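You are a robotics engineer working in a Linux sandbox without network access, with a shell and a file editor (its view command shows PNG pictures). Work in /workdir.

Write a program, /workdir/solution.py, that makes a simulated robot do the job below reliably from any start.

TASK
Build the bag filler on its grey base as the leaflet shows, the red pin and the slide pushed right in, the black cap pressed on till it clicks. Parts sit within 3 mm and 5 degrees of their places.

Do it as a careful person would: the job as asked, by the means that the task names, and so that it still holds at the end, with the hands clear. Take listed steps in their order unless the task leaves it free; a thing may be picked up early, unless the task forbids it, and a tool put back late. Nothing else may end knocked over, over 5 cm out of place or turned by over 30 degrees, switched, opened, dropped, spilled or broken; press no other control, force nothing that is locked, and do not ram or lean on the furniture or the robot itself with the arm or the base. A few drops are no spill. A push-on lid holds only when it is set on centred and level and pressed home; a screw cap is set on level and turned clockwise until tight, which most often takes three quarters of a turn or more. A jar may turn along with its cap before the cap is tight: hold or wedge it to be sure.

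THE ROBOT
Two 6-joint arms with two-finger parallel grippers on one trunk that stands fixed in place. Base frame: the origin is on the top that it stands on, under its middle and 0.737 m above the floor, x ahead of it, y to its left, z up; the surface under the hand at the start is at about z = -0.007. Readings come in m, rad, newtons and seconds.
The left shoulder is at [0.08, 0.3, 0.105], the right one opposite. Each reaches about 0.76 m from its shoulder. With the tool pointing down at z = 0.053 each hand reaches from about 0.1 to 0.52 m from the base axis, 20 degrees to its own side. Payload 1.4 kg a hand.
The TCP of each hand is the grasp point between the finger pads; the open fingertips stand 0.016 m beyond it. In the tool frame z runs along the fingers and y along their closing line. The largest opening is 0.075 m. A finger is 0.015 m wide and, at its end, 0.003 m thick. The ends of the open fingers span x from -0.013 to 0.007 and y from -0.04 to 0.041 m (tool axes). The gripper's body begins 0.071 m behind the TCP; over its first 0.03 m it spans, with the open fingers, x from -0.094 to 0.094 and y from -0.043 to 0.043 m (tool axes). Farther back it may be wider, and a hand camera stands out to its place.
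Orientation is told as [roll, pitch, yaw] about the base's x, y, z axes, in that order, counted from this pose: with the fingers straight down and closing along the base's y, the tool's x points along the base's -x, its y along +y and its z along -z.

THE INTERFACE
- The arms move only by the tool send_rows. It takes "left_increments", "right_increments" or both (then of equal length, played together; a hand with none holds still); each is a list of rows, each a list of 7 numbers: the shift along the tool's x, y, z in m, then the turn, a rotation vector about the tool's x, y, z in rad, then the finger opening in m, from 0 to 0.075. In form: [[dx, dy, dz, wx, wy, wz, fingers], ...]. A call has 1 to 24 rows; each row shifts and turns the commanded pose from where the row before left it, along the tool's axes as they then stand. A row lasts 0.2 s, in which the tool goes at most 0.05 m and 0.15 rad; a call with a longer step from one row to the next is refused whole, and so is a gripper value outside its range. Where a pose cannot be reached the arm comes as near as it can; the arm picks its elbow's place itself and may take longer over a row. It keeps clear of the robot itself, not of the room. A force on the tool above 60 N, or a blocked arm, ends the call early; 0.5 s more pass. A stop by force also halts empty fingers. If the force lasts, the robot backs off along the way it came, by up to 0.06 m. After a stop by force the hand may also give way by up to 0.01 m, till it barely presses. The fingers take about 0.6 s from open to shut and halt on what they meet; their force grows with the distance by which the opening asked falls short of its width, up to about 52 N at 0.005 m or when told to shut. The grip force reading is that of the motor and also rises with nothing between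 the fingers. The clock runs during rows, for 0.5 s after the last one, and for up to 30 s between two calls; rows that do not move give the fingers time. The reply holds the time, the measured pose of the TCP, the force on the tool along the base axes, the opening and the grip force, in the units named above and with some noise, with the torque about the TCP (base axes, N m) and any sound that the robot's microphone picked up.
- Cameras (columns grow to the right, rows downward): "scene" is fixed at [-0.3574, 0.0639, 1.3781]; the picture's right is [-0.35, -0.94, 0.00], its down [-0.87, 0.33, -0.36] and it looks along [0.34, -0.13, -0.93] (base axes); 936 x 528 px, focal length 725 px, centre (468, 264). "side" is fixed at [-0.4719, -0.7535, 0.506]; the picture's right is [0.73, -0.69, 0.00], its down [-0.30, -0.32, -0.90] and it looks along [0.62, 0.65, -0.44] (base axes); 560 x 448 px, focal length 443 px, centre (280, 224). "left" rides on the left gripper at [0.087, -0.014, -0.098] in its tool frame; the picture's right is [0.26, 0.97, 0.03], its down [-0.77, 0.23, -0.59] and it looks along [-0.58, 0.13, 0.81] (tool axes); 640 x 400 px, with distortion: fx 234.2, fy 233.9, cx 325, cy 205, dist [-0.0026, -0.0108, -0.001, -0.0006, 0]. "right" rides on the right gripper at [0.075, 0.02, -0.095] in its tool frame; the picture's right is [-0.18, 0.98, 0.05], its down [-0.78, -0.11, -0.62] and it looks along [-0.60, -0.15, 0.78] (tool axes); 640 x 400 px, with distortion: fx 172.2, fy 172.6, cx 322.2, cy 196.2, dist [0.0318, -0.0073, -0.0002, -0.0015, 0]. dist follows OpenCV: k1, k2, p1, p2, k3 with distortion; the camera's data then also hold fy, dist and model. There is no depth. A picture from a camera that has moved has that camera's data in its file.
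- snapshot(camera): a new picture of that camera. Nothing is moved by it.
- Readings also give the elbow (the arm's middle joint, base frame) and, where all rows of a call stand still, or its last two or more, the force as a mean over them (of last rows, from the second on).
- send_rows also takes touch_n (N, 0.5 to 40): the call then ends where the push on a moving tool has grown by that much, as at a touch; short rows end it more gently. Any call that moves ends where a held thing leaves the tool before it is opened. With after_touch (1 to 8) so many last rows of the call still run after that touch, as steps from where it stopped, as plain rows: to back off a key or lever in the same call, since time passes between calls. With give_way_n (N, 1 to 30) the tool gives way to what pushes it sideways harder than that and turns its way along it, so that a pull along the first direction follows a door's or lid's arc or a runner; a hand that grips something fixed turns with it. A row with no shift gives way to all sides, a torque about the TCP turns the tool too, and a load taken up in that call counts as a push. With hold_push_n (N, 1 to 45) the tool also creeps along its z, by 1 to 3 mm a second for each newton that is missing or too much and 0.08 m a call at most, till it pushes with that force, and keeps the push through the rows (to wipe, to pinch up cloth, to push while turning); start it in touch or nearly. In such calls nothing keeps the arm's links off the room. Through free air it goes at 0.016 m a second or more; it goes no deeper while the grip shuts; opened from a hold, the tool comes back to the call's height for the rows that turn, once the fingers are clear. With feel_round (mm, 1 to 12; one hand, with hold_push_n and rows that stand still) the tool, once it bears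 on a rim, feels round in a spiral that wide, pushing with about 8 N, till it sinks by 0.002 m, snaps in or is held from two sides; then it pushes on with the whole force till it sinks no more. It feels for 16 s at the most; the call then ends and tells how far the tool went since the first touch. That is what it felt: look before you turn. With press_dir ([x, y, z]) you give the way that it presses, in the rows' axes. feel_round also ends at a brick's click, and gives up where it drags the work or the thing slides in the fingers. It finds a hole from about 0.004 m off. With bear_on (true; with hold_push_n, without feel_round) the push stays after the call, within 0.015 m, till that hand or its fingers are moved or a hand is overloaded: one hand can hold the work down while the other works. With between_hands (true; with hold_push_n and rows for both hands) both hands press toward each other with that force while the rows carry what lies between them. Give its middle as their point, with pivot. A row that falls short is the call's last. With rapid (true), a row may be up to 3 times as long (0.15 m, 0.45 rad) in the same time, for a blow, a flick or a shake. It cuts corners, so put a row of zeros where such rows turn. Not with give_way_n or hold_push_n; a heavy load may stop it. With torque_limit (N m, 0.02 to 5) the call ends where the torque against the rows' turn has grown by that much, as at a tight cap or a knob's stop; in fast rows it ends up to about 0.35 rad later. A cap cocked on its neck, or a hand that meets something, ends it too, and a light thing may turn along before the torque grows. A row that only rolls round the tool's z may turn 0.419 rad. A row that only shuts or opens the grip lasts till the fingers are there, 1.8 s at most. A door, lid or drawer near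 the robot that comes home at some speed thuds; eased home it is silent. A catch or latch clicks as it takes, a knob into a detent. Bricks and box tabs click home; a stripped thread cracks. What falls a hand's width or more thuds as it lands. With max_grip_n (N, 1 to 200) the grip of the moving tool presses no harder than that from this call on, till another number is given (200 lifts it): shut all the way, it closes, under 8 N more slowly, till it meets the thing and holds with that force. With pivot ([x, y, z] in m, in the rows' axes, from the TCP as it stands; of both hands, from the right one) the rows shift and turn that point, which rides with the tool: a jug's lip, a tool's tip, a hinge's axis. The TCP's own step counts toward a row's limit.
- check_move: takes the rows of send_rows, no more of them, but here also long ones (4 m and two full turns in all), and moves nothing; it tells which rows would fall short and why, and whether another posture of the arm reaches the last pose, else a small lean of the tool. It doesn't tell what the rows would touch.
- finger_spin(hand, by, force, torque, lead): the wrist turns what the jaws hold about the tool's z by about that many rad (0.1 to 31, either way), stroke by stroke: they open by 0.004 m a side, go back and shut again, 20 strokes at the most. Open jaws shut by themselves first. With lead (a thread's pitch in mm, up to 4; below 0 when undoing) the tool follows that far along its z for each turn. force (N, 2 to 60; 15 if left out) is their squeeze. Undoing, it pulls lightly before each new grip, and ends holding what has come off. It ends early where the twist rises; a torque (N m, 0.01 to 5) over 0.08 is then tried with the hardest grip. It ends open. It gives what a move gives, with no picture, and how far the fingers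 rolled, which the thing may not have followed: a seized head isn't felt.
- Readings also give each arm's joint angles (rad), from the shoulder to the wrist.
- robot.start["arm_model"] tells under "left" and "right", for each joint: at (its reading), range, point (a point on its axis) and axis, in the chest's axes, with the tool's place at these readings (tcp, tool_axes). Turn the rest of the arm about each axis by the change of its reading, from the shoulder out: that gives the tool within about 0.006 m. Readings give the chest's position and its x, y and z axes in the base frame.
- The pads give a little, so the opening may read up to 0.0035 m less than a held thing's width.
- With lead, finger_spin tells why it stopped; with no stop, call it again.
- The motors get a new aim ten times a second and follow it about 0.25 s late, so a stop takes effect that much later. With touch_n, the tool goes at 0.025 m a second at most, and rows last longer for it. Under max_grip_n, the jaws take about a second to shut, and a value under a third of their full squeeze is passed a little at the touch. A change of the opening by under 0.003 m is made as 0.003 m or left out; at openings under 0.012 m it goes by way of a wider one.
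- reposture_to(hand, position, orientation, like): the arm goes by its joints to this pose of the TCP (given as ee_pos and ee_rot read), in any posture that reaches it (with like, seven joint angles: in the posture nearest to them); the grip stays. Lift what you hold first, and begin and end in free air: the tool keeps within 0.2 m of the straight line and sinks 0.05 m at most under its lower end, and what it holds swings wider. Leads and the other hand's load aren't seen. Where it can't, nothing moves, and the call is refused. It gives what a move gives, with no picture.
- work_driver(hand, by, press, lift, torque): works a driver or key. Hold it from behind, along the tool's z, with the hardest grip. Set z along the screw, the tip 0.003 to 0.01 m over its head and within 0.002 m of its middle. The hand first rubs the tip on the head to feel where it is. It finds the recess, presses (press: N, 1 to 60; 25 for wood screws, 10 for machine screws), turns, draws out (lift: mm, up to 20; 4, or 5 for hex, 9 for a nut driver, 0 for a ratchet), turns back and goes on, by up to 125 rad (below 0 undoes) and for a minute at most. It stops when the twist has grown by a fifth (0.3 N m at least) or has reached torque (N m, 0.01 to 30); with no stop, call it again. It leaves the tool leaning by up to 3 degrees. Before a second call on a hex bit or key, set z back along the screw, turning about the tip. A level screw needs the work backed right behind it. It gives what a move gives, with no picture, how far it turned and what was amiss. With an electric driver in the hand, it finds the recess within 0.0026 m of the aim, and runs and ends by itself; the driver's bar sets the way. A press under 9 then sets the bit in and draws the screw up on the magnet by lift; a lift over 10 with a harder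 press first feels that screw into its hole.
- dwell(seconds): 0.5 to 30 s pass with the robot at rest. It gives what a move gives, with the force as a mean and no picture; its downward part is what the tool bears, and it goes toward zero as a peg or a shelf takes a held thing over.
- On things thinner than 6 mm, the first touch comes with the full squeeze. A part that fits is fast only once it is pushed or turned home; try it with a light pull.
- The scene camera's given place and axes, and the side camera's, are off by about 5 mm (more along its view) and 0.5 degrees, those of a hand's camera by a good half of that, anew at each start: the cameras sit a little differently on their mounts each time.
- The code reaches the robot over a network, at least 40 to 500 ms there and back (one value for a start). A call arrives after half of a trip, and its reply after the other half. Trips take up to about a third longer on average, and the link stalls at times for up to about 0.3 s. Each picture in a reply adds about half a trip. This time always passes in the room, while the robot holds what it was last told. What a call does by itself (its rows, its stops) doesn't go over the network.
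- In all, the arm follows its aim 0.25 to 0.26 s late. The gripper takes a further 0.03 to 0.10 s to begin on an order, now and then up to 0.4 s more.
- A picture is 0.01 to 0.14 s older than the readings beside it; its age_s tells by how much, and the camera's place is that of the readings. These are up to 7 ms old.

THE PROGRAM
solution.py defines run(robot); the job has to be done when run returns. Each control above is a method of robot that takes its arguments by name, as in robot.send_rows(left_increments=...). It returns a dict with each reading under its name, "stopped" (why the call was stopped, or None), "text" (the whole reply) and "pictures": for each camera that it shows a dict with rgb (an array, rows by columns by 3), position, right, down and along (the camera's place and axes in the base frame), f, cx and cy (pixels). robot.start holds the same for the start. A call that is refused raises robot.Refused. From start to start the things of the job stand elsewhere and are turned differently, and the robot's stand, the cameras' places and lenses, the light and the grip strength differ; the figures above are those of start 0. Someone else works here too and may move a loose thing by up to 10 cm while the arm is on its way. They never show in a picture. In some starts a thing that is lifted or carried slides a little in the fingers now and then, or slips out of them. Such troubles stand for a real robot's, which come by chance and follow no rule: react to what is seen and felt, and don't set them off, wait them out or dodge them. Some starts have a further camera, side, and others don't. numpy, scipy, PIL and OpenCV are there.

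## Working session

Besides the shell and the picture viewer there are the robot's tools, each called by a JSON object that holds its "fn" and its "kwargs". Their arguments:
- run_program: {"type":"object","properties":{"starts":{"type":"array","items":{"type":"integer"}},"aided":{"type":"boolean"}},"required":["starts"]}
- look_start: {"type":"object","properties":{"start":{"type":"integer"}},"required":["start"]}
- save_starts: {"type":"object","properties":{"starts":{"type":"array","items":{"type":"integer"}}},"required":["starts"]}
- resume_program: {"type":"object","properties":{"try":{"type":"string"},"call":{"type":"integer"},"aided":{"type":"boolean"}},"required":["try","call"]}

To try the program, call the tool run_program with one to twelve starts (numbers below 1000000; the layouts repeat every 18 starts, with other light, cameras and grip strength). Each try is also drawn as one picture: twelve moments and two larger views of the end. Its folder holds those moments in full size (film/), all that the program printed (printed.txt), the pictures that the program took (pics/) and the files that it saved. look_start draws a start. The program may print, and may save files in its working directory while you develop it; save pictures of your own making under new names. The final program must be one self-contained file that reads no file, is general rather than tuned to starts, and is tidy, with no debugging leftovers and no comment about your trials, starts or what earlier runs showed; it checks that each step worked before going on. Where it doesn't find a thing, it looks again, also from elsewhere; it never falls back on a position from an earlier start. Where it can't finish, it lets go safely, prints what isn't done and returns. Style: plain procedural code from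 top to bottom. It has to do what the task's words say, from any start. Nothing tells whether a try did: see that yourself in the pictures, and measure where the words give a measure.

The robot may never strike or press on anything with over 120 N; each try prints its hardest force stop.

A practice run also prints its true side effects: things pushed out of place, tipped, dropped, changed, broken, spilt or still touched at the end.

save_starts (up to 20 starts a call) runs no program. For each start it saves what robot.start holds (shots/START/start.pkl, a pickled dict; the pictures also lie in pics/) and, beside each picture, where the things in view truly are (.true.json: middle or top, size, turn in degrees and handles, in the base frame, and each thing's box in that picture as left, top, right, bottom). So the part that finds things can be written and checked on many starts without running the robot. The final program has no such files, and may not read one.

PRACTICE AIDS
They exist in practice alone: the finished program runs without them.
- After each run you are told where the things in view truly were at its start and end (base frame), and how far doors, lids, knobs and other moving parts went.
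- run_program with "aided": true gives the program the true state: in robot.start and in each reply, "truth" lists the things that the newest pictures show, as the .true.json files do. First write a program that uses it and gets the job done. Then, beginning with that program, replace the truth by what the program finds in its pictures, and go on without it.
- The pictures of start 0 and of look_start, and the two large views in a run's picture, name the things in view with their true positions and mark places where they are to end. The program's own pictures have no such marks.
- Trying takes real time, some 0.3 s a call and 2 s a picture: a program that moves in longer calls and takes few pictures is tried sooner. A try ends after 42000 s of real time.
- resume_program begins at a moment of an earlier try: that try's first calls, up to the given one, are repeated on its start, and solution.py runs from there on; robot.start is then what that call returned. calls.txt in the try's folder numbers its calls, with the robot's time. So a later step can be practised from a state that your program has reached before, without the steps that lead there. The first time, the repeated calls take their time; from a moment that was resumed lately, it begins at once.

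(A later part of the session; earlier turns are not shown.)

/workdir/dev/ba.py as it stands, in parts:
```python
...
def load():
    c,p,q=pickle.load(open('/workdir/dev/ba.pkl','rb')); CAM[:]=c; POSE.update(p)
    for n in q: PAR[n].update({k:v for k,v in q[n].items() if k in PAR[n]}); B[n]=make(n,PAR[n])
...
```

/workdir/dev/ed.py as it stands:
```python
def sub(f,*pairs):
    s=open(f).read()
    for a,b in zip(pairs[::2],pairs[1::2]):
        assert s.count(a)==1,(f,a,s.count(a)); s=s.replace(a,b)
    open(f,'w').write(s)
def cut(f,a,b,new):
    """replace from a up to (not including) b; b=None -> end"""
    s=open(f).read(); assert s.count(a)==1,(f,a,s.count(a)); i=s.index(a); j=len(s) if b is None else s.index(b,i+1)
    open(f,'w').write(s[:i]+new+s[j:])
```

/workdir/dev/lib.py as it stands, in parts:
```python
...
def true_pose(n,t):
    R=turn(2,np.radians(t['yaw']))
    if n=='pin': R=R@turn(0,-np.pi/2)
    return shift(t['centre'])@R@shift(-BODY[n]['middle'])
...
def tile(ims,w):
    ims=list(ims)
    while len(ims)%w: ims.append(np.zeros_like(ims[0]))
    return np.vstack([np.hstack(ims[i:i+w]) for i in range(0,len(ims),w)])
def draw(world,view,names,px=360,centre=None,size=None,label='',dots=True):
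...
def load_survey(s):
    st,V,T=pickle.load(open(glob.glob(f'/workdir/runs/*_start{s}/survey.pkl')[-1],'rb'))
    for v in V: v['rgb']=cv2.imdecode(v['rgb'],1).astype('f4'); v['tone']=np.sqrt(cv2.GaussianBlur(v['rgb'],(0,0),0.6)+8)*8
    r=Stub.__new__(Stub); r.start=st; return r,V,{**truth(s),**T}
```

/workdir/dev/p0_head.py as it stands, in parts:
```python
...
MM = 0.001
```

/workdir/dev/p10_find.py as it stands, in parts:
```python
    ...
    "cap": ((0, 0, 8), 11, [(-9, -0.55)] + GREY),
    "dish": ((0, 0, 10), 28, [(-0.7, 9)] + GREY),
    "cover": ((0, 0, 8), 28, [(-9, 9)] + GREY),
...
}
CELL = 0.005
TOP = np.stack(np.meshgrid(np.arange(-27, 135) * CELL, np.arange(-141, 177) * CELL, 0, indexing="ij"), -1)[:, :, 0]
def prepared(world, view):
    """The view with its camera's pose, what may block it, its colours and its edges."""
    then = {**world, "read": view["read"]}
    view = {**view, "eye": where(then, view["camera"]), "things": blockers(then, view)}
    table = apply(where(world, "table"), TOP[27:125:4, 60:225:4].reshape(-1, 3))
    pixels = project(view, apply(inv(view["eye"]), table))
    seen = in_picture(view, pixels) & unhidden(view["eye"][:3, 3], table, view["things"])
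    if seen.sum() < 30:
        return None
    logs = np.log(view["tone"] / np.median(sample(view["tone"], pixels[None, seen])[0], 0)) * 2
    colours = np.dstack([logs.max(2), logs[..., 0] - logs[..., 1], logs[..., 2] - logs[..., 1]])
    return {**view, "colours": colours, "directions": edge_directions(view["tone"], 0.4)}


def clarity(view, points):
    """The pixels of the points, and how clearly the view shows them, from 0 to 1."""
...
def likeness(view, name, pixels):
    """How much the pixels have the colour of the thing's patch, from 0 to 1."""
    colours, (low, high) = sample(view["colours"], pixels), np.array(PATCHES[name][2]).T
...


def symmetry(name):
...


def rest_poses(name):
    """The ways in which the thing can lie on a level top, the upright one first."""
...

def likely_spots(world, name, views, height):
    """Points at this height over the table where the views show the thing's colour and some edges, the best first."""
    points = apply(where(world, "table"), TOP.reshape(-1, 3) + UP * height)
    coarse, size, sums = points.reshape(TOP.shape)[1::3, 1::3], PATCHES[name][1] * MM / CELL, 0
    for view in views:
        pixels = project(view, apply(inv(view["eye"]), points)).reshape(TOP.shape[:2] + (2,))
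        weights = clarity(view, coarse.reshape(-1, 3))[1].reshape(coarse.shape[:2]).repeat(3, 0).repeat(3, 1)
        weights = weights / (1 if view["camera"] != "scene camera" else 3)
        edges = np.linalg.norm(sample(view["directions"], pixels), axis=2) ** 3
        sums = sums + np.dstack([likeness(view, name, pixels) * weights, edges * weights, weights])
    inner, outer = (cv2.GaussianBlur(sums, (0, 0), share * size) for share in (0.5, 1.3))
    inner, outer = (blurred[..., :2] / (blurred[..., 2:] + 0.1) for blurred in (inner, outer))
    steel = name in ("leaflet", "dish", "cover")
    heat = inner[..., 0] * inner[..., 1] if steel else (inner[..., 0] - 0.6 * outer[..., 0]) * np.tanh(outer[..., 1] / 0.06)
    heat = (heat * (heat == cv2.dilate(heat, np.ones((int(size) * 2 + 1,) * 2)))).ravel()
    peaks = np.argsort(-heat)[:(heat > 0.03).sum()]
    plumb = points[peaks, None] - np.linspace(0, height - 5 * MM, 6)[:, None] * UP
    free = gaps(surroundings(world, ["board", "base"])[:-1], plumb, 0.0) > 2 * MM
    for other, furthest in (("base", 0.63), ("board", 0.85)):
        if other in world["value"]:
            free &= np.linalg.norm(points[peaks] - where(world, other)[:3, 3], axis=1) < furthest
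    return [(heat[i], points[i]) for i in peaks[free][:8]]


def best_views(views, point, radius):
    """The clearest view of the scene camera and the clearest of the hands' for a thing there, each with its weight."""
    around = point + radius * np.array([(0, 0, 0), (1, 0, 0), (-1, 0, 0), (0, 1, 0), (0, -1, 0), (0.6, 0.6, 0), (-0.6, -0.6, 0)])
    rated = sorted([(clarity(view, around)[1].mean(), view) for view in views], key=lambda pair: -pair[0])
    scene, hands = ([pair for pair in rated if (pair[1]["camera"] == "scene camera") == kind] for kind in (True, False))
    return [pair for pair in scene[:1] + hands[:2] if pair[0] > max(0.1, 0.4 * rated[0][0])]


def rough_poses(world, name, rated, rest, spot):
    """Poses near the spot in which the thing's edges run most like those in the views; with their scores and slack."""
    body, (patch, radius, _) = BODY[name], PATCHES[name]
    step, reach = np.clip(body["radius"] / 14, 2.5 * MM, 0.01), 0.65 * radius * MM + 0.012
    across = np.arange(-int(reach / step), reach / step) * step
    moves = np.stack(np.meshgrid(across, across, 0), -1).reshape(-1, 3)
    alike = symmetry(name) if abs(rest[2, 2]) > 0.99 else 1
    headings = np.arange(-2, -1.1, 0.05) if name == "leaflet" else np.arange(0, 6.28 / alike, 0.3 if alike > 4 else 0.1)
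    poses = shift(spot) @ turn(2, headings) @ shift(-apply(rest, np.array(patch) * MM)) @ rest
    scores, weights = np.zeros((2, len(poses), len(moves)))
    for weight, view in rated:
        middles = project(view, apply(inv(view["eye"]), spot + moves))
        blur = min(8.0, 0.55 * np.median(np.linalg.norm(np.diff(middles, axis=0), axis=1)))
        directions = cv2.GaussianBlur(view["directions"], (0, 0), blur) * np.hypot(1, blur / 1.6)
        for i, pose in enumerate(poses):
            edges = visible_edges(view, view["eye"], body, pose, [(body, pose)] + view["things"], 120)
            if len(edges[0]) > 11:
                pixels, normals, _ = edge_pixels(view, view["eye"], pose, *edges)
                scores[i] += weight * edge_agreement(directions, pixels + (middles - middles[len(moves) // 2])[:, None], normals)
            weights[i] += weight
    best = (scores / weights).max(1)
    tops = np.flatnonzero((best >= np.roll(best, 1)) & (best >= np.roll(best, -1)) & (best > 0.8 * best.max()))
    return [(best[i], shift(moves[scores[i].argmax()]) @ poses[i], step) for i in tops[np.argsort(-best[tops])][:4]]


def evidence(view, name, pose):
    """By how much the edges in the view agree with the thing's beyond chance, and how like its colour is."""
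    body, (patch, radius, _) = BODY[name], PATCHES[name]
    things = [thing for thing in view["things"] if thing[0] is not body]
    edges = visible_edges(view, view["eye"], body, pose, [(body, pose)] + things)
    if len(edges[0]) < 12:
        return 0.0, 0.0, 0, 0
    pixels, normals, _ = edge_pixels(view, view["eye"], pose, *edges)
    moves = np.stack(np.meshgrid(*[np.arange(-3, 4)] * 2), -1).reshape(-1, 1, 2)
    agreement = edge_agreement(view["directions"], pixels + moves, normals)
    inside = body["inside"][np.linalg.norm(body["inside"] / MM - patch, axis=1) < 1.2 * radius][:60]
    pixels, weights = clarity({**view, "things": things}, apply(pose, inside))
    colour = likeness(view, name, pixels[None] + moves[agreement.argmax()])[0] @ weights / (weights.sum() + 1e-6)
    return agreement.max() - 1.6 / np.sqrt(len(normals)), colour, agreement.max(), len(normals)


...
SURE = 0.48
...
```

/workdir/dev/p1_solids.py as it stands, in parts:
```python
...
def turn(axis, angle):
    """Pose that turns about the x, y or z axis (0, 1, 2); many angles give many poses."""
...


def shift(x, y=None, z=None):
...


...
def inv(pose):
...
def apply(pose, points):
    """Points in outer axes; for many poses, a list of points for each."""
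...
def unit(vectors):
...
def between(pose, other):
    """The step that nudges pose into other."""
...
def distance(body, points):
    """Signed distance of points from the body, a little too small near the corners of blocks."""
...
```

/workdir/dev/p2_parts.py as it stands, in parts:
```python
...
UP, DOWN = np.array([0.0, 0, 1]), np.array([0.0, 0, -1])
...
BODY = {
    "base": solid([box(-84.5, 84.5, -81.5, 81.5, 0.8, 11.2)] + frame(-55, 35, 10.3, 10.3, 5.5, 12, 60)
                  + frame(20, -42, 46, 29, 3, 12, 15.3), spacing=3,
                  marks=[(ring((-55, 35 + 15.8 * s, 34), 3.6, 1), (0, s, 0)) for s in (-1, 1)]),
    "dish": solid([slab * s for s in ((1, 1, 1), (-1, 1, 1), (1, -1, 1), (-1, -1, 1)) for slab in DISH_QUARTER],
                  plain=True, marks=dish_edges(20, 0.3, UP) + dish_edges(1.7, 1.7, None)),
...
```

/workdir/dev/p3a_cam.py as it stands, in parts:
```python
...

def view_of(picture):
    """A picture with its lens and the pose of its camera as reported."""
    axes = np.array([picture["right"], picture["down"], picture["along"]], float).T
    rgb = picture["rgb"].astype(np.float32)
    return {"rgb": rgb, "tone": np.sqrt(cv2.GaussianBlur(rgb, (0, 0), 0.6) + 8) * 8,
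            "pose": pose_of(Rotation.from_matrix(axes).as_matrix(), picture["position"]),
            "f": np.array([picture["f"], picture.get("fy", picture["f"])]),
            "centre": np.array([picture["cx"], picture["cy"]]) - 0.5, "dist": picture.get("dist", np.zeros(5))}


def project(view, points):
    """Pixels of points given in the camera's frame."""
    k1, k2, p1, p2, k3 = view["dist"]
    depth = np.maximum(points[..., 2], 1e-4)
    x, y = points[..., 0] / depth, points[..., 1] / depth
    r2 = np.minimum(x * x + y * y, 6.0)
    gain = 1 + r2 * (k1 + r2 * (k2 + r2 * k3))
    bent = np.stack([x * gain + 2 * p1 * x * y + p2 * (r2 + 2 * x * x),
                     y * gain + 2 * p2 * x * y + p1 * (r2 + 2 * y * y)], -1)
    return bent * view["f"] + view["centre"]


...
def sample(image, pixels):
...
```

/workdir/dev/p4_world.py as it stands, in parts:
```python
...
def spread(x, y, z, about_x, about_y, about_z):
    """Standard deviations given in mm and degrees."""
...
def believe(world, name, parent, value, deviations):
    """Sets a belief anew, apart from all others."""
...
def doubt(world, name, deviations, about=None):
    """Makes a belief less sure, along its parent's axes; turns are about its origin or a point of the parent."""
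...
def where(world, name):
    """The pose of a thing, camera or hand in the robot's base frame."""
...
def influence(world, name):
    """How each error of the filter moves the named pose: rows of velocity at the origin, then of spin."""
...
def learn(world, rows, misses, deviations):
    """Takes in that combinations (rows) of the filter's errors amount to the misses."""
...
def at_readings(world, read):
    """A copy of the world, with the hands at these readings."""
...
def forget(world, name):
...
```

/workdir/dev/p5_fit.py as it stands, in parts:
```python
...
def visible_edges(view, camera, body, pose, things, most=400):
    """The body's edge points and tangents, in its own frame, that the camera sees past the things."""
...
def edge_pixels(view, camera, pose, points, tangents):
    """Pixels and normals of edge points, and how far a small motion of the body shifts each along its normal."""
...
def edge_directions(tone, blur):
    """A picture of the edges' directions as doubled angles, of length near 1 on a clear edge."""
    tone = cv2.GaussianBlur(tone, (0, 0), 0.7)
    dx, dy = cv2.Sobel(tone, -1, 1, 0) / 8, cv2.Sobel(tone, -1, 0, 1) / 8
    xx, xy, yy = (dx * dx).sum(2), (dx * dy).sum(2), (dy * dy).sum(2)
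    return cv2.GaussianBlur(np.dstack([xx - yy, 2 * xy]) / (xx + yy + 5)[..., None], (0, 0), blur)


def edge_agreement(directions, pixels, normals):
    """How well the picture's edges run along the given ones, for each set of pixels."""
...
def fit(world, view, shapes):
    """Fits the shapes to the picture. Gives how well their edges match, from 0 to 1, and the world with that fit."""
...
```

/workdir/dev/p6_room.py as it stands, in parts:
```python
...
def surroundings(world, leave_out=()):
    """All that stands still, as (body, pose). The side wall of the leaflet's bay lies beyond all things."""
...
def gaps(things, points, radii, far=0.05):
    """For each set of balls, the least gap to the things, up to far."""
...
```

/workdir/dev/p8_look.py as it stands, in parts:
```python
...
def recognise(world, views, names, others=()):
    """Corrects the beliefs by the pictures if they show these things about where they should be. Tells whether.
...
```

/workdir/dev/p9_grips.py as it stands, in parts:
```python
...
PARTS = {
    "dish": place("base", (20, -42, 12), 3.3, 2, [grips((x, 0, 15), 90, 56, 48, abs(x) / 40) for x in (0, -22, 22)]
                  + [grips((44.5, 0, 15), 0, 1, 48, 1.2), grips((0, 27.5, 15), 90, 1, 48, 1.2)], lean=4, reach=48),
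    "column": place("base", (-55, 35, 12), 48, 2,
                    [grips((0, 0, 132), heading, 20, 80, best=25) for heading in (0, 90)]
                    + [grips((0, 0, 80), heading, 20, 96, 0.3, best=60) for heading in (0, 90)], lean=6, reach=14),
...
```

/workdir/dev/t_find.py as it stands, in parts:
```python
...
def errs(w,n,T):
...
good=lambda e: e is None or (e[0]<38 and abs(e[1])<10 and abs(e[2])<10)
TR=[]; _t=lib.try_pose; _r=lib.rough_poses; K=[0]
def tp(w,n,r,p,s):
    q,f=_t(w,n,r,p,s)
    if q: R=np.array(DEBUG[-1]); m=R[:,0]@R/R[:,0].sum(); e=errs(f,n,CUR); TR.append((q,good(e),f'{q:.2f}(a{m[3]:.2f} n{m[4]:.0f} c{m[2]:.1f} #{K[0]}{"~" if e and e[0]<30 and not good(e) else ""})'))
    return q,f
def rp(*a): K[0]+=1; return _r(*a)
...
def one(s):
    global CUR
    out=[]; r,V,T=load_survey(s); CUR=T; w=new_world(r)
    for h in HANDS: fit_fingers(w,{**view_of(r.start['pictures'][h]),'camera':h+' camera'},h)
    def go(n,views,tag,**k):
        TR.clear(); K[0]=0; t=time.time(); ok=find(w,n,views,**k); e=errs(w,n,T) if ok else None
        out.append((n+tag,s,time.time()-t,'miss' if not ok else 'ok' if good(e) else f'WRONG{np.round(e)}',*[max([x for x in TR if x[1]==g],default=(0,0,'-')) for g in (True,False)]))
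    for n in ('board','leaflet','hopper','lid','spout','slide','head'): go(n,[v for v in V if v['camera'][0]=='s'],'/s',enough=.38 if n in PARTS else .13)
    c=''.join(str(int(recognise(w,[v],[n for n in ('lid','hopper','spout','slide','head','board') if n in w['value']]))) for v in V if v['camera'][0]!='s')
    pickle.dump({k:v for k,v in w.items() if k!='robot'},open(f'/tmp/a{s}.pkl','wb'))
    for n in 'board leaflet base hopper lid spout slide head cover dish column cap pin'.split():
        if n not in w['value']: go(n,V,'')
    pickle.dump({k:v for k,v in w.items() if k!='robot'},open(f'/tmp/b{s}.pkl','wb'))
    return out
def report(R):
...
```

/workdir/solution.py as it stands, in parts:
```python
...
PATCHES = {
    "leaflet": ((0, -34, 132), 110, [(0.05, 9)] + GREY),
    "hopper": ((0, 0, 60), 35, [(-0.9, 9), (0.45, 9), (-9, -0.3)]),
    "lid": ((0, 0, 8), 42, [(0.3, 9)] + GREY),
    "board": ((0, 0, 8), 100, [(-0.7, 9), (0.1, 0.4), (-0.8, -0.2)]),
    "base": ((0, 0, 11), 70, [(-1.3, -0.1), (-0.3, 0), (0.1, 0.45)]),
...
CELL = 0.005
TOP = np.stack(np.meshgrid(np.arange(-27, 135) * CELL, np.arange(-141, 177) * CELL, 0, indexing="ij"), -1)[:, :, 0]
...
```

```bash
cd /workdir/dev; export OMP_NUM_THREADS=1 OPENBLAS_NUM_THREADS=1; python3 - <<'E'
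from ed import *
sub('p3a_cam.py','np.minimum(x * x + y * y, 6.0)','np.minimum(x * x + y * y, 1.3 * float(np.sum((view["centre"] / view["f"]) ** 2)))')
E
cat > t.py <<'E'
from lib import *
def one(s):
  r,V,T=load_survey(s); w=pickle.load(open(f'/tmp/b{s}.pkl','rb')); out={}
  for k in ('column','cap','pin','dish','cover'):
      if k in w['value']: forget(w,k)
  P=[v for v in (prepared(w,v) for v in V) if v]
  for n in ('column','cap','pin','dish','cover'):
    if n not in T or (n=='column' and T[n]['tilt']>45): continue
    tp=apply(true_pose(n,T[n]),np.array(PATCHES[n][0])*MM); height=PATCHES[n][0][2]*MM+.003+(n=='pin')*.01
    points = apply(where(w, "table"), TOP.reshape(-1, 3) + UP * height)
    coarse, size = points.reshape(TOP.shape)[1::3, 1::3], PATCHES[n][1] * MM / CELL; S=[]
    for view in P:
        pixels = project(view, apply(inv(view["eye"]), points)).reshape(TOP.shape[:2] + (2,))
        weights = clarity(view, coarse.reshape(-1, 3))[1].reshape(coarse.shape[:2]); weights=weights.repeat(3, 0).repeat(3, 1)
        weights = weights / (1 if view["camera"] != "scene camera" else 3)
        edges = sample(cv2.GaussianBlur(np.linalg.norm(view["directions"], axis=2) ** 3,(0,0),1.2),pixels)
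        d=sample(cv2.GaussianBlur(view["directions"]*np.linalg.norm(view["directions"], axis=2,keepdims=True)**2,(0,0),1.2),pixels)
        B=lambda a,k: cv2.GaussianBlur(a,(0,0),k*size)
        corner=B(edges,.8)-np.linalg.norm(B(d,.8),axis=2)
        S.append(np.dstack([likeness(view, n, pixels) * weights, edges * weights, corner*weights, weights]))
    sums=sum(S); inner,outer=(B(sums,k) for k in (.5,1.3)); inner, outer = (b[..., :3] / (b[..., 3:] + 0.1) for b in (inner, outer))
    c=inner[...,0]; co=c-.6*outer[...,0]
    H=[co*np.tanh(outer[...,1]/.06), c*inner[...,1], np.sqrt(c)*inner[...,2], c*inner[...,2], co*inner[...,2], (c-outer[...,0])*inner[...,2]]
    R=[]
    for heat in H:
        heat = (heat * (heat == cv2.dilate(heat, np.ones((int(size) * 2 + 1,) * 2)))).ravel()
        peaks = np.argsort(-heat)[:min(400,(heat > 0.002).sum())]
        plumb = points[peaks, None] - np.linspace(0, height - 5 * MM, 6)[:, None] * UP
        free = gaps(surroundings(w, ["board", "base"])[:-1], plumb, 0.0) > 2 * MM
        free &= np.linalg.norm(points[peaks] - where(w, 'base')[:3, 3], axis=1) < .63
        d=np.abs(points[peaks[free]]-tp)[:,:2].max(1)<0.65*PATCHES[n][1]*MM+.012
        R.append(d.argmax() if d.any() else 99)
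    out[n]=R
  return out
from multiprocessing import Pool
S=[0,1,2,4,5,24,7,8,9,10,11,13,15,17]
with Pool(2) as p: O=p.map(one,S,1)
for n in O[0]:
    print(n); print(np.array([o.get(n,[-1]*6) for o in O]).T)
E
time python3 t.py
```

```text
column
[[13  1  2  1  1  1  1  2  1  0 -1 11 99  0]
 [ 3  0  0  0  0  1  0  1  0  0 -1  4  0  0]
 [ 0  0  0  0  1  0  0  1  0  0 -1  3  1  0]
 [ 0  0  0  0  0  0  0  1  0  0 -1  3  1  0]
 [ 0  0  0  0  0  0  0  1  0  0 -1  2  1  0]
 [ 0  0  0  0  0  1  0  0  0  0 -1  0  1  0]]
cap
[[ 8 13  0  0  0  6  1  0  0  0  2  0  0  0]
 [14  8  5  7  9 11 15  5  6 14  3  3  2  3]
 [ 3  2  0  2  3  1  1  2  2  2 99  0  1  1]
 [ 5  2  0  3  3  1  1  2  0  0 99  0  0  0]
 [ 1  3  0  2  1  1  0  1  1  0 99  0  0  1]
 [ 1  3  0  1  1  1  0  1  2  0  9  0  1  1]]
pin
[[0 0 0 0 0 1 0 0 0 1 0 0 1 1]
 [0 0 1 0 0 0 0 0 0 1 0 0 0 2]
 [0 0 0 0 0 0 0 0 0 0 0 0 0 0]
 [0 0 0 0 0 0 0 0 0 0 0 0 0 0]
 [0 0 0 0 0 0 0 0 0 0 0 0 0 0]
 [0 0 0 0 0 0 0 0 0 0 0 0 0 1]]
dish
[[18 26 23 31 23 23 99 99 31 17 99 99 99 99]
 [ 3  4 99 99  4  1 99 99 22  1 99  1 99 99]
 [99  3  5  0  2 99 99 99 13 99 99 99  4 99]
 [99  3  6  0  1 99 99 99 14 99 99 99  4 99]
 [ 5  6 10  0  1 99 99 11 16  4 99 99 99 99]
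 [ 7 99 99 20 99 99 31 99 42 99 99 99 99 99]]
cover
[[99 99 99 99 22 99 99 99 99 99 99 21 99 15]
 [ 3  4  4  2  6  0  3  1 21  2  1  0  2 99]
 [ 3  1  0  0  0  0  0  0 10  0  0  1  0  0]
 [ 2  0  0  0  0  0  0  0  7  0  0  0  0  0]
 [ 1  2  2  0  0  0  1  0 99  1  0  2  1  0]
 [99 99 99 99 99 99 99 99 99 99 99 99 99 99]]
real	0m18.663s
user	0m35.137s
sys	0m0.599s
```

```bash
cd /workdir/dev; export OMP_NUM_THREADS=1 OPENBLAS_NUM_THREADS=1; python3 - <<'E'
from ed import *
cut('t.py','    H=[co','    out[n]=R','''    H=[c*inner[...,2], co*inner[...,2], (c-.85*outer[...,0])*inner[...,2], co*np.sqrt(inner[...,2].clip(0))]
    R=[]
    for heat in H:
        heat=heat.ravel(); peaks = np.argsort(-heat)[:min(4000,(heat > 0.002).sum())]
        plumb = points[peaks, None] - np.linspace(0, height - 5 * MM, 6)[:, None] * UP
        free = gaps(surroundings(w, ["board", "base"])[:-1], plumb, 0.0) > 2 * MM
        if 'base' in w['value']: free &= np.linalg.norm(points[peaks] - where(w, 'base')[:3, 3], axis=1) < .63
        left=points[peaks[free]]; reach=0.65*PATCHES[n][1]*MM+.012; k=0
        while len(left) and k<99 and np.abs(left[0]-tp)[:2].max()>reach-.002:
            left=left[np.abs(left-left[0]).max(1)>reach]; k+=1
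        R.append(k if len(left) else 99)
''')
sub('t.py',"def one(s):","PATCHES['dish']=((0,0,10),42,PATCHES['dish'][2])\ndef one(s):","[-1]*6","[-1]*4",
"for k in ('column','cap','pin','dish','cover')","for k in sys.argv[1:]","for n in ('column','cap','pin','dish','cover')","for n in sys.argv[1:]","print(n); print(np.array([o.get(n,[-1]*4) for o in O]).T)","print(n,' | '.join(' '.join(map(str,r)) for r in np.array([o.get(n,[-1]*4) for o in O]).T))")
E
python3 t.py column cap pin dish cover; python3 t.py column cap pin dish cover hopper lid spout slide head base board leaflet
```

```text
column 0 0 0 0 0 1 1 2 0 0 -1 5 1 0 | 0 0 0 0 0 1 0 1 0 0 -1 2 1 0 | 0 0 0 0 0 1 0 0 0 0 -1 0 1 0 | 0 0 0 0 0 57 0 1 0 0 -1 2 14 0
cap 5 2 0 3 3 1 2 2 0 0 7 0 0 0 | 1 3 0 2 1 1 0 1 1 0 12 0 0 1 | 1 3 0 1 1 1 0 1 1 0 10 0 0 1 | 4 3 0 1 0 1 0 0 0 0 6 0 0 0
pin 0 0 0 0 0 0 0 0 0 0 0 0 0 0 | 0 0 0 0 0 0 0 0 0 0 0 0 0 0 | 0 0 0 0 0 0 0 0 0 0 0 0 0 0 | 0 0 0 0 0 0 0 0 0 0 0 0 0 0
dish 15 8 25 0 9 24 7 39 99 99 18 22 24 10 | 16 7 29 0 9 31 6 36 99 12 24 25 24 10 | 22 23 99 4 20 99 14 54 99 12 32 43 32 24 | 22 11 30 3 8 35 7 33 99 12 25 26 20 12
cover 3 0 0 0 0 0 0 0 27 0 0 0 0 0 | 1 2 2 0 0 0 1 0 19 1 0 3 1 0 | 3 10 9 5 2 5 2 1 12 7 1 6 4 3 | 2 3 2 2 0 0 1 1 11 3 0 4 1 2
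column 0 1 1 0 1 1 0 2 0 0 -1 5 1 0 | 1 1 1 0 1 1 0 1 0 0 -1 2 1 0 | 1 1 0 0 1 1 0 0 0 0 -1 0 2 0 | 0 0 3 0 0 1 0 1 0 0 -1 2 26 0
cap 1 4 0 0 2 3 3 3 0 2 16 0 2 0 | 0 2 0 0 0 2 1 0 0 2 25 0 1 0 | 0 2 0 1 0 1 1 0 0 2 21 0 1 0 | 0 3 0 0 0 3 0 0 0 0 14 0 0 0
pin 1 1 1 1 1 1 1 1 1 1 1 0 1 1 | 1 1 1 1 1 1 1 1 1 1 1 0 1 1 | 1 1 1 1 1 1 1 0 1 1 1 0 1 1 | 1 1 1 1 1 1 1 0 1 1 1 0 1 1
dish 99 44 99 11 38 99 99 99 99 99 59 99 52 52 | 55 42 99 23 38 99 99 99 99 99 99 99 52 51 | 47 99 99 16 48 99 99 99 99 42 99 99 45 99 | 55 35 99 13 34 99 99 99 99 50 54 99 46 52
cover 31 4 10 11 0 2 17 0 49 14 0 2 0 4 | 26 8 11 14 1 1 18 0 30 16 0 4 1 5 | 22 26 26 24 3 8 27 1 21 35 8 11 8 13 | 18 8 9 13 1 2 16 1 23 16 1 4 1 5
hopper 0 0 0 0 0 0 0 0 0 0 0 0 0 0 | 0 0 0 0 0 0 0 0 0 0 0 0 0 0 | 0 0 0 0 0 0 0 0 0 0 0 0 0 0 | 0 0 0 0 0 0 0 0 0 0 0 0 0 0
lid 37 0 13 1 13 20 55 39 37 13 18 4 11 6 | 5 0 2 0 6 2 14 25 6 0 2 1 1 2 | 2 0 1 0 2 0 7 18 0 0 1 0 1 2 | 4 0 0 0 2 1 7 20 1 0 2 1 1 0
spout 0 0 0 0 0 0 0 0 0 0 0 0 0 0 | 0 0 0 0 0 0 0 0 0 0 0 0 0 0 | 0 0 0 0 0 0 0 0 0 0 0 0 0 0 | 0 0 0 0 0 0 0 0 0 0 0 0 0 0
slide 23 52 29 21 99 53 47 24 99 99 51 52 63 39 | 2 52 14 8 99 11 16 22 99 99 27 61 99 17 | 0 49 10 5 99 5 9 16 99 99 99 78 99 9 | 18 49 21 7 99 5 21 33 99 99 77 71 99 14
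head 0 0 3 0 1 6 1 0 0 0 0 0 3 0 | 0 0 0 0 1 2 1 0 0 0 0 0 3 0 | 0 0 0 0 1 3 1 0 0 0 0 0 0 0 | 0 0 0 0 0 0 0 0 0 0 0 0 0 0
base 5 0 0 1 0 0 4 0 0 0 0 0 0 3 | 2 0 0 0 0 0 2 0 0 0 0 0 0 3 | 2 0 0 0 0 0 2 0 0 0 0 0 0 3 | 0 0 0 0 0 0 0 0 0 0 0 0 0 1
board 0 0 0 0 0 0 0 0 0 0 0 0 0 0 | 0 0 0 0 0 0 0 0 0 0 0 0 0 0 | 0 0 0 0 0 0 0 0 0 0 0 0 0 0 | 0 0 0 0 0 0 0 0 0 0 0 0 0 0
leaflet 1 1 -1 -1 0 -1 -1 0 4 -1 0 -1 -1 -1 | 1 1 -1 -1 0 -1 -1 0 1 -1 0 -1 -1 -1 | 1 2 -1 -1 0 -1 -1 0 1 -1 0 -1 -1 -1 | 1 1 -1 -1 0 -1 -1 0 1 -1 0 -1 -1 -1
```

```bash
cd /workdir/dev; export OMP_NUM_THREADS=1 OPENBLAS_NUM_THREADS=1; python3 - <<'E'
from ed import *
sub('t.py',"    R=[]\n","""    R=[]
    if n==sys.argv[1]:
        im=np.hstack([(a*255).clip(0,255).astype('u1')[::-1,::-1] for a in (c,inner[...,2]*8)]); im=cv2.cvtColor(im,cv2.COLOR_GRAY2BGR); i=np.unravel_index(np.linalg.norm(points-tp,axis=1).argmin(),c.shape)
        for o in (0,318): cv2.circle(im,(317-int(i[1])+o,161-int(i[0])),10,(0,0,255))
        cv2.imwrite(f'/tmp/h{s}.png',im)
""")
E
python3 t.py dish; python3 -c "
from lib import *
cv2.imwrite('../v/a.png',tile([cv2.imread(f'/tmp/h{s}.png') for s in (0,2,24,8,9,10,13,15)],2))"
```

```text
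dish 14 6 24 0 7 24 7 35 99 99 19 20 25 8 | 16 6 27 0 7 29 8 36 99 11 24 24 25 8 | 21 23 99 4 17 99 14 54 99 11 31 42 31 23 | 23 10 30 3 7 33 7 34 99 11 24 26 20 8
```

View /workdir/v/a.png

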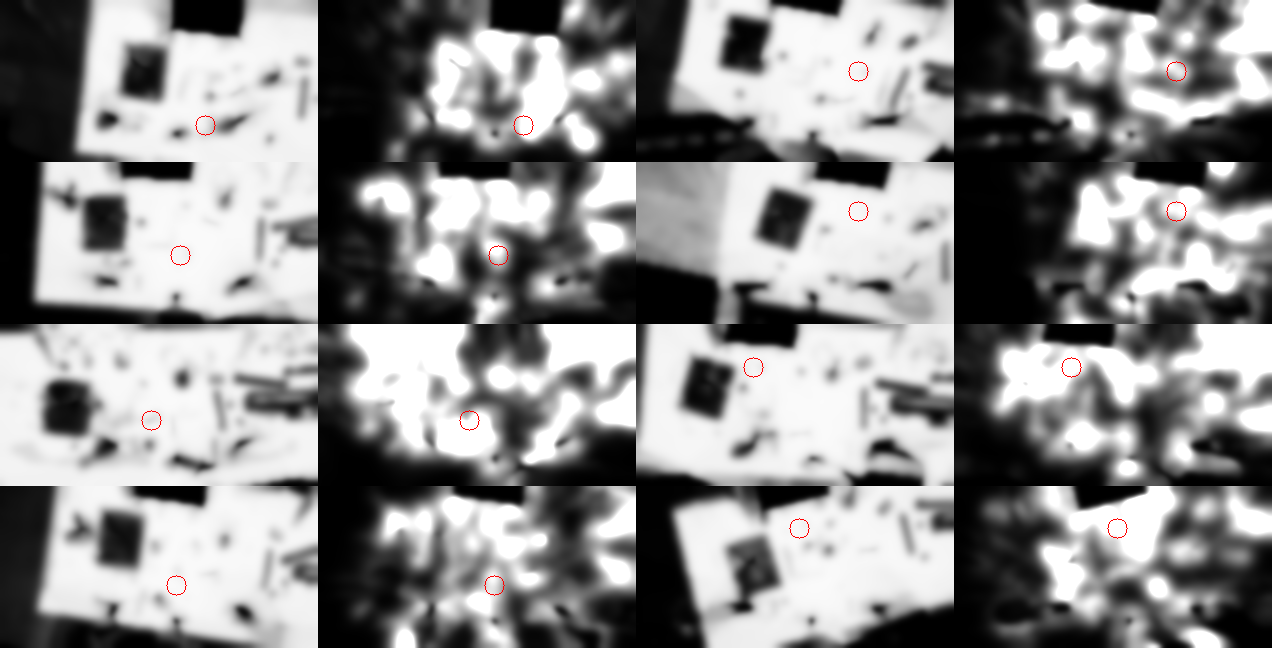

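```bash
cd /workdir/dev; export OMP_NUM_THREADS=1 OPENBLAS_NUM_THREADS=1; python3 - <<'E'
from ed import *
cut('p10_find.py','def likely_spots','def best_views','''def likely_tiles(world, name, views, height, width):
    """Middles of squares at this height where the views show the thing's colour and bent edges, the best first."""
    points = apply(where(world, "table"), TOP.reshape(-1, 3) + UP * (height + 3 * MM))
    coarse, size, sums = points.reshape(TOP.shape)[1::3, 1::3], PATCHES[name][1] * MM / CELL, 0
    for view in views:
        pixels = project(view, apply(inv(view["eye"]), points)).reshape(TOP.shape[:2] + (2,))
        weights = clarity(view, coarse.reshape(-1, 3))[1].reshape(coarse.shape[:2]).repeat(3, 0).repeat(3, 1)
        weights = weights / (1 if view["camera"] != "scene camera" else 3)
        edges = blurred(sample(view["strong"], pixels), 0.8 * size)
        bent = edges[..., 2] - np.linalg.norm(edges[..., :2], axis=2)
        sums = sums + np.dstack([likeness(view, name, pixels) * weights, bent * weights, weights])
    inner, outer = (means[..., :2] / (means[..., 2:] + 0.1) for means in (blurred(sums, 0.5 * size), blurred(sums, 1.3 * size)))
    heat = ((inner[..., 0] - 0.6 * outer[..., 0]) * np.tanh(inner[..., 1] / 0.1)).ravel()
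    if "base" in world["value"] and name in PARTS:
        heat = heat * (1 - (np.linalg.norm(points - where(world, "base")[:3, 3], axis=1) / 0.7) ** 2).clip(0)
    points = points[np.argsort(-heat)[:(heat > max(0.01, 0.2 * heat.max())).sum()]]
    plumb = points[:, None] - np.linspace(0, height - 2 * MM, 4)[:, None] * UP
    points = points[gaps(surroundings(world, ["board", "base"])[:-1], plumb, 0.0) > 2 * MM]
    tiles = np.c_[np.round(points[:, :2] / width) * width, points[:, 2] - 3 * MM]
    return tiles[np.sort(np.unique(tiles.round(3), axis=0, return_index=True)[1])]


''')
cut('p10_find.py','def rough_poses','def evidence','''def rough_poses(world, name, rated, rest, spot, step):
    """Poses near the spot in which the thing's edges run most like those in the views, each with its score."""
    body, patch = BODY[name], np.array(PATCHES[name][0]) * MM
    moves = np.stack(np.meshgrid(*[np.arange(-8, 9) * step] * 2, 0), -1).reshape(-1, 3)
    moves[:, 2] = top_under(world, spot + moves) * (name in PARTS)
    alike = symmetry(name) if abs(rest[2, 2]) > 0.99 else 1
    headings = np.arange(-2, -1.1, 0.05) if name == "leaflet" else np.arange(0, 6.28 / alike, 0.3 if alike > 4 else 0.1)
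    poses = shift(spot) @ turn(2, headings) @ shift(-apply(rest, patch)) @ rest
    scores = np.zeros((len(poses), len(moves)))
    for weight, view in rated:
        to_camera = inv(view["eye"]).astype(np.float32)
        blur = min(8.0, 0.55 * step * view["f"][0] / np.linalg.norm(apply(to_camera, spot)))
        directions = blurred(view["directions"], blur) * np.hypot(1, blur / 1.6)
        ray = unit(spot - view["eye"][:3, 3])
        things = [(other, pose) for other, pose in view["things"] if other["radius"] + 1.5 * body["radius"]
                  > np.linalg.norm(np.cross(ray, apply(pose, other["middle"]) - spot))] * int(body["radius"] > 0.09)
        for i, pose in enumerate(poses):
            edges = visible_edges(view, view["eye"], body, pose, [(body, pose)] + things, 120)
            if len(edges[0]) > 11:
                moved = apply(to_camera @ pose, edges[0]) + (moves @ to_camera[:3, :3].T)[:, None]
                normals = edge_pixels(view, view["eye"], pose, *edges)[1]
                scores[i] += weight * edge_agreement(directions, project(view, moved), normals)
    best = scores.max(1) / sum(weight for weight, _ in rated)
    tops = np.flatnonzero((best >= np.roll(best, 1)) & (best >= np.roll(best, -1)) & (best > 0.8 * best.max()))
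    return [(best[i], shift(moves[scores[i].argmax()]) @ poses[i]) for i in tops[np.argsort(-best[tops])][:3]]


''')
cut('p10_find.py','def evidence',None,'''def evidence(name, rated, pose):
    """By how much the edges in the views agree with the thing's beyond chance, and how well its colour fits."""
    body, (patch, radius, _) = BODY[name], PATCHES[name]
    inside = apply(pose, body["inside"][np.linalg.norm(body["inside"] / MM - patch, axis=1) < 1.2 * radius][:60])
    moves = np.stack(np.meshgrid(*[np.arange(-3, 4)] * 2), -1).reshape(-1, 1, 2)
    ratings = np.zeros((len(rated), 2))
    for i, (_, view) in enumerate(rated):
        things = [thing for thing in view["things"] if thing[0] is not body]
        edges = visible_edges(view, view["eye"], body, pose, [(body, pose)] + things)
        if len(edges[0]) > 11:
            pixels, normals, _ = edge_pixels(view, view["eye"], pose, *edges)
            agreement = edge_agreement(view["directions"], pixels + moves, normals) - 1.6 / np.sqrt(len(normals))
            pixels, weights = clarity({**view, "things": things}, inside)
            colours = likeness(view, name, pixels[None] + moves[agreement.argmax()])[0]
            ratings[i] = agreement.max(), colours @ weights / (weights.sum() + 1e-6)
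    edges, colour = np.average(ratings, 0, [weight for weight, _ in rated])
    return edges, min(1.0, colour + 0.4) / (0.85 + 0.45 / len(rated))


def try_pose(world, name, rated, pose, slack):
    """Fits the thing to the views from this pose. Gives how well it agrees with them, and the world with that fit."""
    trial, body = at_readings(world, rated[0][1]["read"]), BODY[name]
    tilt = {"head": 7, "pin": 3, "column": 1}.get(name, 0.3) + 4 * (abs(pose[2, 2]) < 0.99)
    believe(trial, name, "table", inv(where(world, "table")) @ pose, spread(300, 300, 0.5 * tilt, 0, 0, 0))
    doubt(trial, name, spread(0, 0, 0, tilt, tilt, 3), apply(trial["value"][name], body["middle"]))
    relative = influence(trial, name) - influence(trial, rated[0][1]["camera"])
    learn(trial, (relative[:3] + np.cross(relative[3:].T, apply(pose, body["middle"])).T)[:2], np.zeros(2), [slack] * 2)
    if not recognise(trial, [view for _, view in rated], [name]):
        return 0.0, world
    return np.prod(evidence(name, rated, where(trial, name))), at_readings(trial, world["read"])


def top_under(world, points):
    """The height over the table of the board or the base under each point; 0 where there is neither."""
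    heights = np.zeros(len(points))
    for name, height in (("base", 12 * MM), ("board", 8 * MM)):
        if name in world["value"]:
            heights[distance(BODY[name], apply(inv(where(world, name)), points) * [1, 1, 0] + 4 * MM * UP) < 0] = height
    return heights


def find(world, name, views, enough=0.15, rounds=5):
    """Searches the views for a thing whose place is not known. Gives how well it agrees with them; 0 if not found."""
    views = [view for view in (prepared(world, view) for view in views) if view]
    patch, step = np.array(PATCHES[name][0]) * MM, np.clip(BODY[name]["radius"] / 14, 2.5 * MM, 0.01)
    batches, best, tried = [], (enough, None), 0.25
    for unusual, rest in enumerate(rest_poses(name) if views else []):
        tiles = likely_tiles(world, name, views, apply(rest, patch)[2], 16 * step)
        batches += [(i + 2.5 * bool(unusual), 0.8 if unusual else 1.0, rest, tiles[8 * i:8 * i + 8]) for i in range(rounds)]
    for order, trust, rest, tiles in sorted(batches, key=lambda batch: batch[0]):
        if order >= rounds or best[0] > SURE - 0.02 * order:
            break
        guesses = []
        for spot in tiles:
            rated = best_views(views, spot, 0.7 * BODY[name]["radius"])
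            for score, pose in rough_poses(world, name, rated, rest, spot, step) if rated else []:
                guesses.append((trust * score * evidence(name, rated, pose)[1], pose))
        for score, pose in sorted(guesses, key=lambda guess: -guess[0])[:4]:
            rated = best_views(views, apply(pose, patch) + 3 * MM * UP, 0.7 * BODY[name]["radius"])
            if rated and score > 0.1 + 0.6 * best[0]:
                quality, fitted = try_pose(world, name, rated, pose, 0.5 * step + 2 * MM)
                best = max(best, (trust * quality, fitted), key=lambda result: result[0])
    world.update(best[1] or {})
    return best[0] if best[1] else 0.0


''')
sub('p10_find.py','CELL = 0.005','SURE = 0.52\nCELL = 0.005','''    return {**view, "colours": colours, "directions": edge_directions(view["tone"], 0.4)}''','''    directions = edge_directions(view["tone"], 0.4)
    length = np.linalg.norm(directions, axis=2, keepdims=True)
    strong = blurred(np.dstack([directions, length]) * length ** 2, 1.2)
    return {**view, "colours": colours, "directions": directions, "strong": strong}''','"dish": ((0, 0, 10), 28,','"dish": ((0, 0, 10), 40,',
"batches, best, tried = [], (enough, None), 0.25","batches, best = [], (enough, None)")
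sub('p3a_cam.py','def view_of(picture):','''def blurred(image, width):
    return cv2.GaussianBlur(image, (0, 0), width)


def view_of(picture):''','cv2.GaussianBlur(rgb, (0, 0), 0.6)','blurred(rgb, 0.6)')
sub('p5_fit.py','cv2.GaussianBlur(tone, (0, 0), 0.7)','blurred(tone, 0.7)','cv2.GaussianBlur(np.dstack([xx - yy, 2 * xy]) / (xx + yy + 5)[..., None], (0, 0), blur)','blurred(np.dstack([xx - yy, 2 * xy]) / (xx + yy + 5)[..., None], blur)')
cut('t_find.py',"    if q: R=","    return q,f","""    if q: e=errs(f,n,CUR); TR.append((q,good(e),f'{q:.2f}(#{K[0]} v{len(r)}{"~" if e and e[0]<30 and not good(e) else ""})'))
""")
sub('t_find.py',"enough=.38 if n in PARTS else .13)","enough=.38 if n in PARTS else .13,rounds=1 if n in PARTS else 2)")
E
python3 -c "
from lib import *
for n in PARTS: print(n,[np.round(p[2,:3],2).tolist() for p in rest_poses(n)])"; time timeout 570 python3 t_find.py
```

```text
dish [[0.0, 0.0, 1.0], [-0.0, 0.0, -1.0], [0.0, 1.0, 0.0], [1.0, 0.0, 0.0]]
column [[0.0, 0.0, 1.0], [-1.0, 0.0, 0.05]]
pin [[0.0, 0.0, 1.0], [0.5, -0.87, 0.0]]
head [[0.0, 0.0, 1.0], [0.0, -0.25, 0.97], [0.0, 0.25, -0.97], [0.0, -0.24, -0.97], [-1.0, 0.0, 0.0], [-0.95, 0.0, 0.3], [0.0, -1.0, 0.0], [0.48, -0.88, 0.0], [0.74, 0.67, -0.0], [1.0, 0.0, 0.0]]
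cap [[0.0, 0.0, 1.0], [-0.0, 0.0, -1.0], [-0.92, -0.38, -0.0]]
spout [[0.0, 0.0, 1.0], [-0.0, 0.0, -1.0], [-0.9, -0.33, 0.3], [-0.94, -0.34, 0.0]]
slide [[0.0, 0.0, 1.0], [0.0, -0.19, -0.98], [-1.0, -0.04, 0.0], [1.0, -0.04, 0.0], [-0.81, -0.03, -0.59], [0.81, -0.03, -0.59], [0.0, 1.0, 0.0], [0.0, -1.0, 0.0]]
cover [[0.0, 0.0, 1.0], [-0.0, 0.0, -1.0], [0.0, -0.94, -0.35], [-0.14, -0.79, -0.6], [0.0, -1.0, 0.0], [-1.0, 0.0, 0.0]]
hopper [[0.0, 0.0, 1.0], [-0.0, 0.0, -1.0], [-0.9, 0.0, 0.43]]
lid [[0.0, 0.0, 1.0], [-0.0, 0.0, -1.0], [0.34, 0.25, -0.9], [-0.79, -0.61, -0.0]]
[0, 1, 2, 4, 5, 24, 7, 8, 9, 10, 11, 13, 15, 17]
real	9m30.008s
user	0m0.487s
sys	0m0.055s
```

```bash
cd /workdir/dev; pkill -f t_find; export OMP_NUM_THREADS=1 OPENBLAS_NUM_THREADS=1; cat > t.py <<'E'
from t_find import *
import cProfile,pstats
cv2.setNumThreads(1)
p=cProfile.Profile(); p.enable(); R=one(int(sys.argv[1])); p.disable(); report(R)
pstats.Stats(p).sort_stats('cumtime').print_stats(22)
E
timeout 500 python3 t.py 0 | cut -c1-130 | grep -v '^$'
```

```text
board/s   t3 true 31 | false 22~
leaflet/s t2 true 27 | false 24
hopper/s  t1 true 57 | false 0
lid/s     t1 true 62 | false 0
spout/s   t1 true 46 | false 0
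slide/s   t2 true 49 | false 0
head/s    t3 true 46 | false 0
base      t7 true 56 | false 0
cover     t6 true 55 | false 39~
dish      t6 true 0 | false 55
       0 WRONG[245. -70.   0.] - 0.55(#15 v3)
column    t17 true 37 | false 34
cap       t21 true 0 | false 38
       0 WRONG[183.   0. 103.] - 0.38(#76 v2)
pin       t4 true 5 | false 7~
       0 miss 0.05(#9 v1) 0.07(#4 v2~)
         46488667 function calls (46070695 primitive calls) in 76.447 seconds
   Ordered by: cumulative time
   List reduced from 476 to 22 due to restriction <22>
   ncalls  tottime  percall  cumtime  percall filename:lineno(function)
        1    0.000    0.000   76.447   76.447 /workdir/dev/t_find.py:16(one)
       13    0.022    0.002   73.069    5.621 /workdir/dev/t_find.py:20(go)
       13    0.008    0.001   73.045    5.619 p10_find:176(find)
      241    0.002    0.000   29.037    0.120 /workdir/dev/t_find.py:14(rp)
      241    3.562    0.015   29.035    0.120 p10_find:108(rough_poses)
    22921    2.931    0.000   24.530    0.001 p1_solids:184(unhidden)
    16683    0.751    0.000   18.487    0.001 p5_fit:13(visible_edges)
   281926   10.281    0.000   18.069    0.000 p1_solids:141(first_hit)
      132    0.023    0.000   16.769    0.127 p5_fit:120(fit)
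       70    0.002    0.000   16.474    0.235 p8_look:18(recognise)
       61    0.001    0.000   14.367    0.236 /workdir/dev/t_find.py:10(tp)
       61    0.003    0.000   14.363    0.235 p10_find:154(try_pose)
     6106    0.116    0.000   14.199    0.002 p10_find:42(clarity)
    76793    9.137    0.000   10.229    0.000 p3a_cam:17(project)
  1670875   10.129    0.000   10.129    0.000 {method 'reduce' of 'numpy.ufunc' objects}
      390    0.012    0.000    9.487    0.024 p10_find:100(best_views)
      645    0.388    0.001    8.362    0.013 p5_fit:88(settle_fit)
       49    0.128    0.003    7.807    0.159 p10_find:78(likely_tiles)
      145    0.001    0.000    7.009    0.048 p10_find:178(<genexpr>)
      132    0.505    0.004    7.008    0.053 p10_find:25(prepared)
      484    0.161    0.000    5.800    0.012 p10_find:135(evidence)
      257    0.687    0.003    5.352    0.021 p5_fit:42(edge_directions)
```

```bash
cd /workdir/dev; export OMP_NUM_THREADS=1 OPENBLAS_NUM_THREADS=1; cat > t_why.py <<'E'
"""t_why.py S:name ... : shows what was found and the truth"""
from lib import *
ims=[]
for a in sys.argv[1:]:
    s,n=a.split(':'); r,V,T=load_survey(s); w=pickle.load(open(f'/tmp/b{s}.pkl','rb')); poses=[]
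    if n in w['value']: poses.append(('found',where(w,n))); forget(w,n)
    off=np.mean([apply(where(w,k),BODY[k]['middle'])-T[k]['centre'] for k in ('lid','slide','spout','head') if k in T and k in w['value']],0)
    tp=shift(off)@true_pose(n,T[n]); P=[v for v in (prepared(w,v) for v in V) if v]; patch=np.array(PATCHES[n][0])*MM
    step=np.clip(BODY[n]["radius"] / 14, 2.5 * MM, 0.01); tiles=likely_tiles(w,n,P,patch[2],16*step); d=np.abs(tiles-apply(tp,patch))[:,:2].max(1)/step
    print(a,'tiles',len(tiles),'true tile',np.flatnonzero(d<9),d.min())
    rated=best_views(P,tiles[d.argmin()],.7*BODY[n]['radius']); print('  rated',[(round(x,2),v['camera'][0]) for x,v in rated],[(round(sc,2),np.round(between(tp,p)*U)) for sc,p in rough_poses(w,n,rated,np.eye(4),tiles[d.argmin()],step)] if rated else '')
    for tag,p in poses+[('true',tp)]:
        rated=best_views(P,apply(p,patch)+.003*UP,.7*BODY[n]['radius']); q,f=try_pose(w,n,rated,p,.003)
        if not q: f=at_readings(w,w['read']); believe(f,n,None,p,np.ones(6)*1e-3)
        print('  ',tag,round(q,2),[np.round(evidence(n,[x],where(f,n)),2) for x in rated])
        row=[draw({**f,'read':v['read']},v,[n],230,label=f"{a} {tag} {v['camera'][0]} {x:.2f}") for x,v in rated]; ims+=row+[row[0]*0]*(3-len(row))
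cv2.imwrite('../v/a.png',tile(ims,6))
E
python3 t_why.py 0:dish 0:cap 0:pin 0:column
```

```text
0:dish tiles 184 true tile [19 20] 7.128428192199712
  rated [(np.float64(0.71), 'l'), (np.float64(0.67), 'l')] [(np.float64(0.63), array([-4., -0., -0.,  0.,  0.,  2.]))]
   found 0.53 [array([0.61, 0.77]), array([0.51, 0.77]), array([0.44, 0.77])]
   true 0.56 [array([0.61, 0.77]), array([0.6 , 0.77])]
0:cap tiles 69 true tile [1] 4.226281886758798
  rated [] 
   found 0.34 [array([0.41, 0.77]), array([0.31, 0.77])]
   true 0.64 [array([0.65, 0.77]), array([0.66, 0.65]), array([0.61, 0.77])]
0:pin tiles 5 true tile [1] 5.802485059080698
  rated [(np.float64(0.14), 's')] [(np.float64(0.39), array([ 12.,   5., -16.,  66., -74.,  74.]))]
   true 0.27 [array([0.33, 0.77]), array([0.11, 0.77]), array([0.29, 0.74])]
0:column tiles 46 true tile [2 4] 7.206140709638143
  rated [(np.float64(0.86), 's'), (np.float64(0.94), 'r'), (np.float64(0.89), 'r')] [(np.float64(0.35), array([  1.,   2.,  -0.,   0.,   0., 180.]))]
   found 0.36 [array([0.4 , 0.74]), array([0.26, 0.77]), array([0.41, 0.77])]
   true 0.36 [array([0.38, 0.65]), array([0.3 , 0.77]), array([0.43, 0.77])]
```

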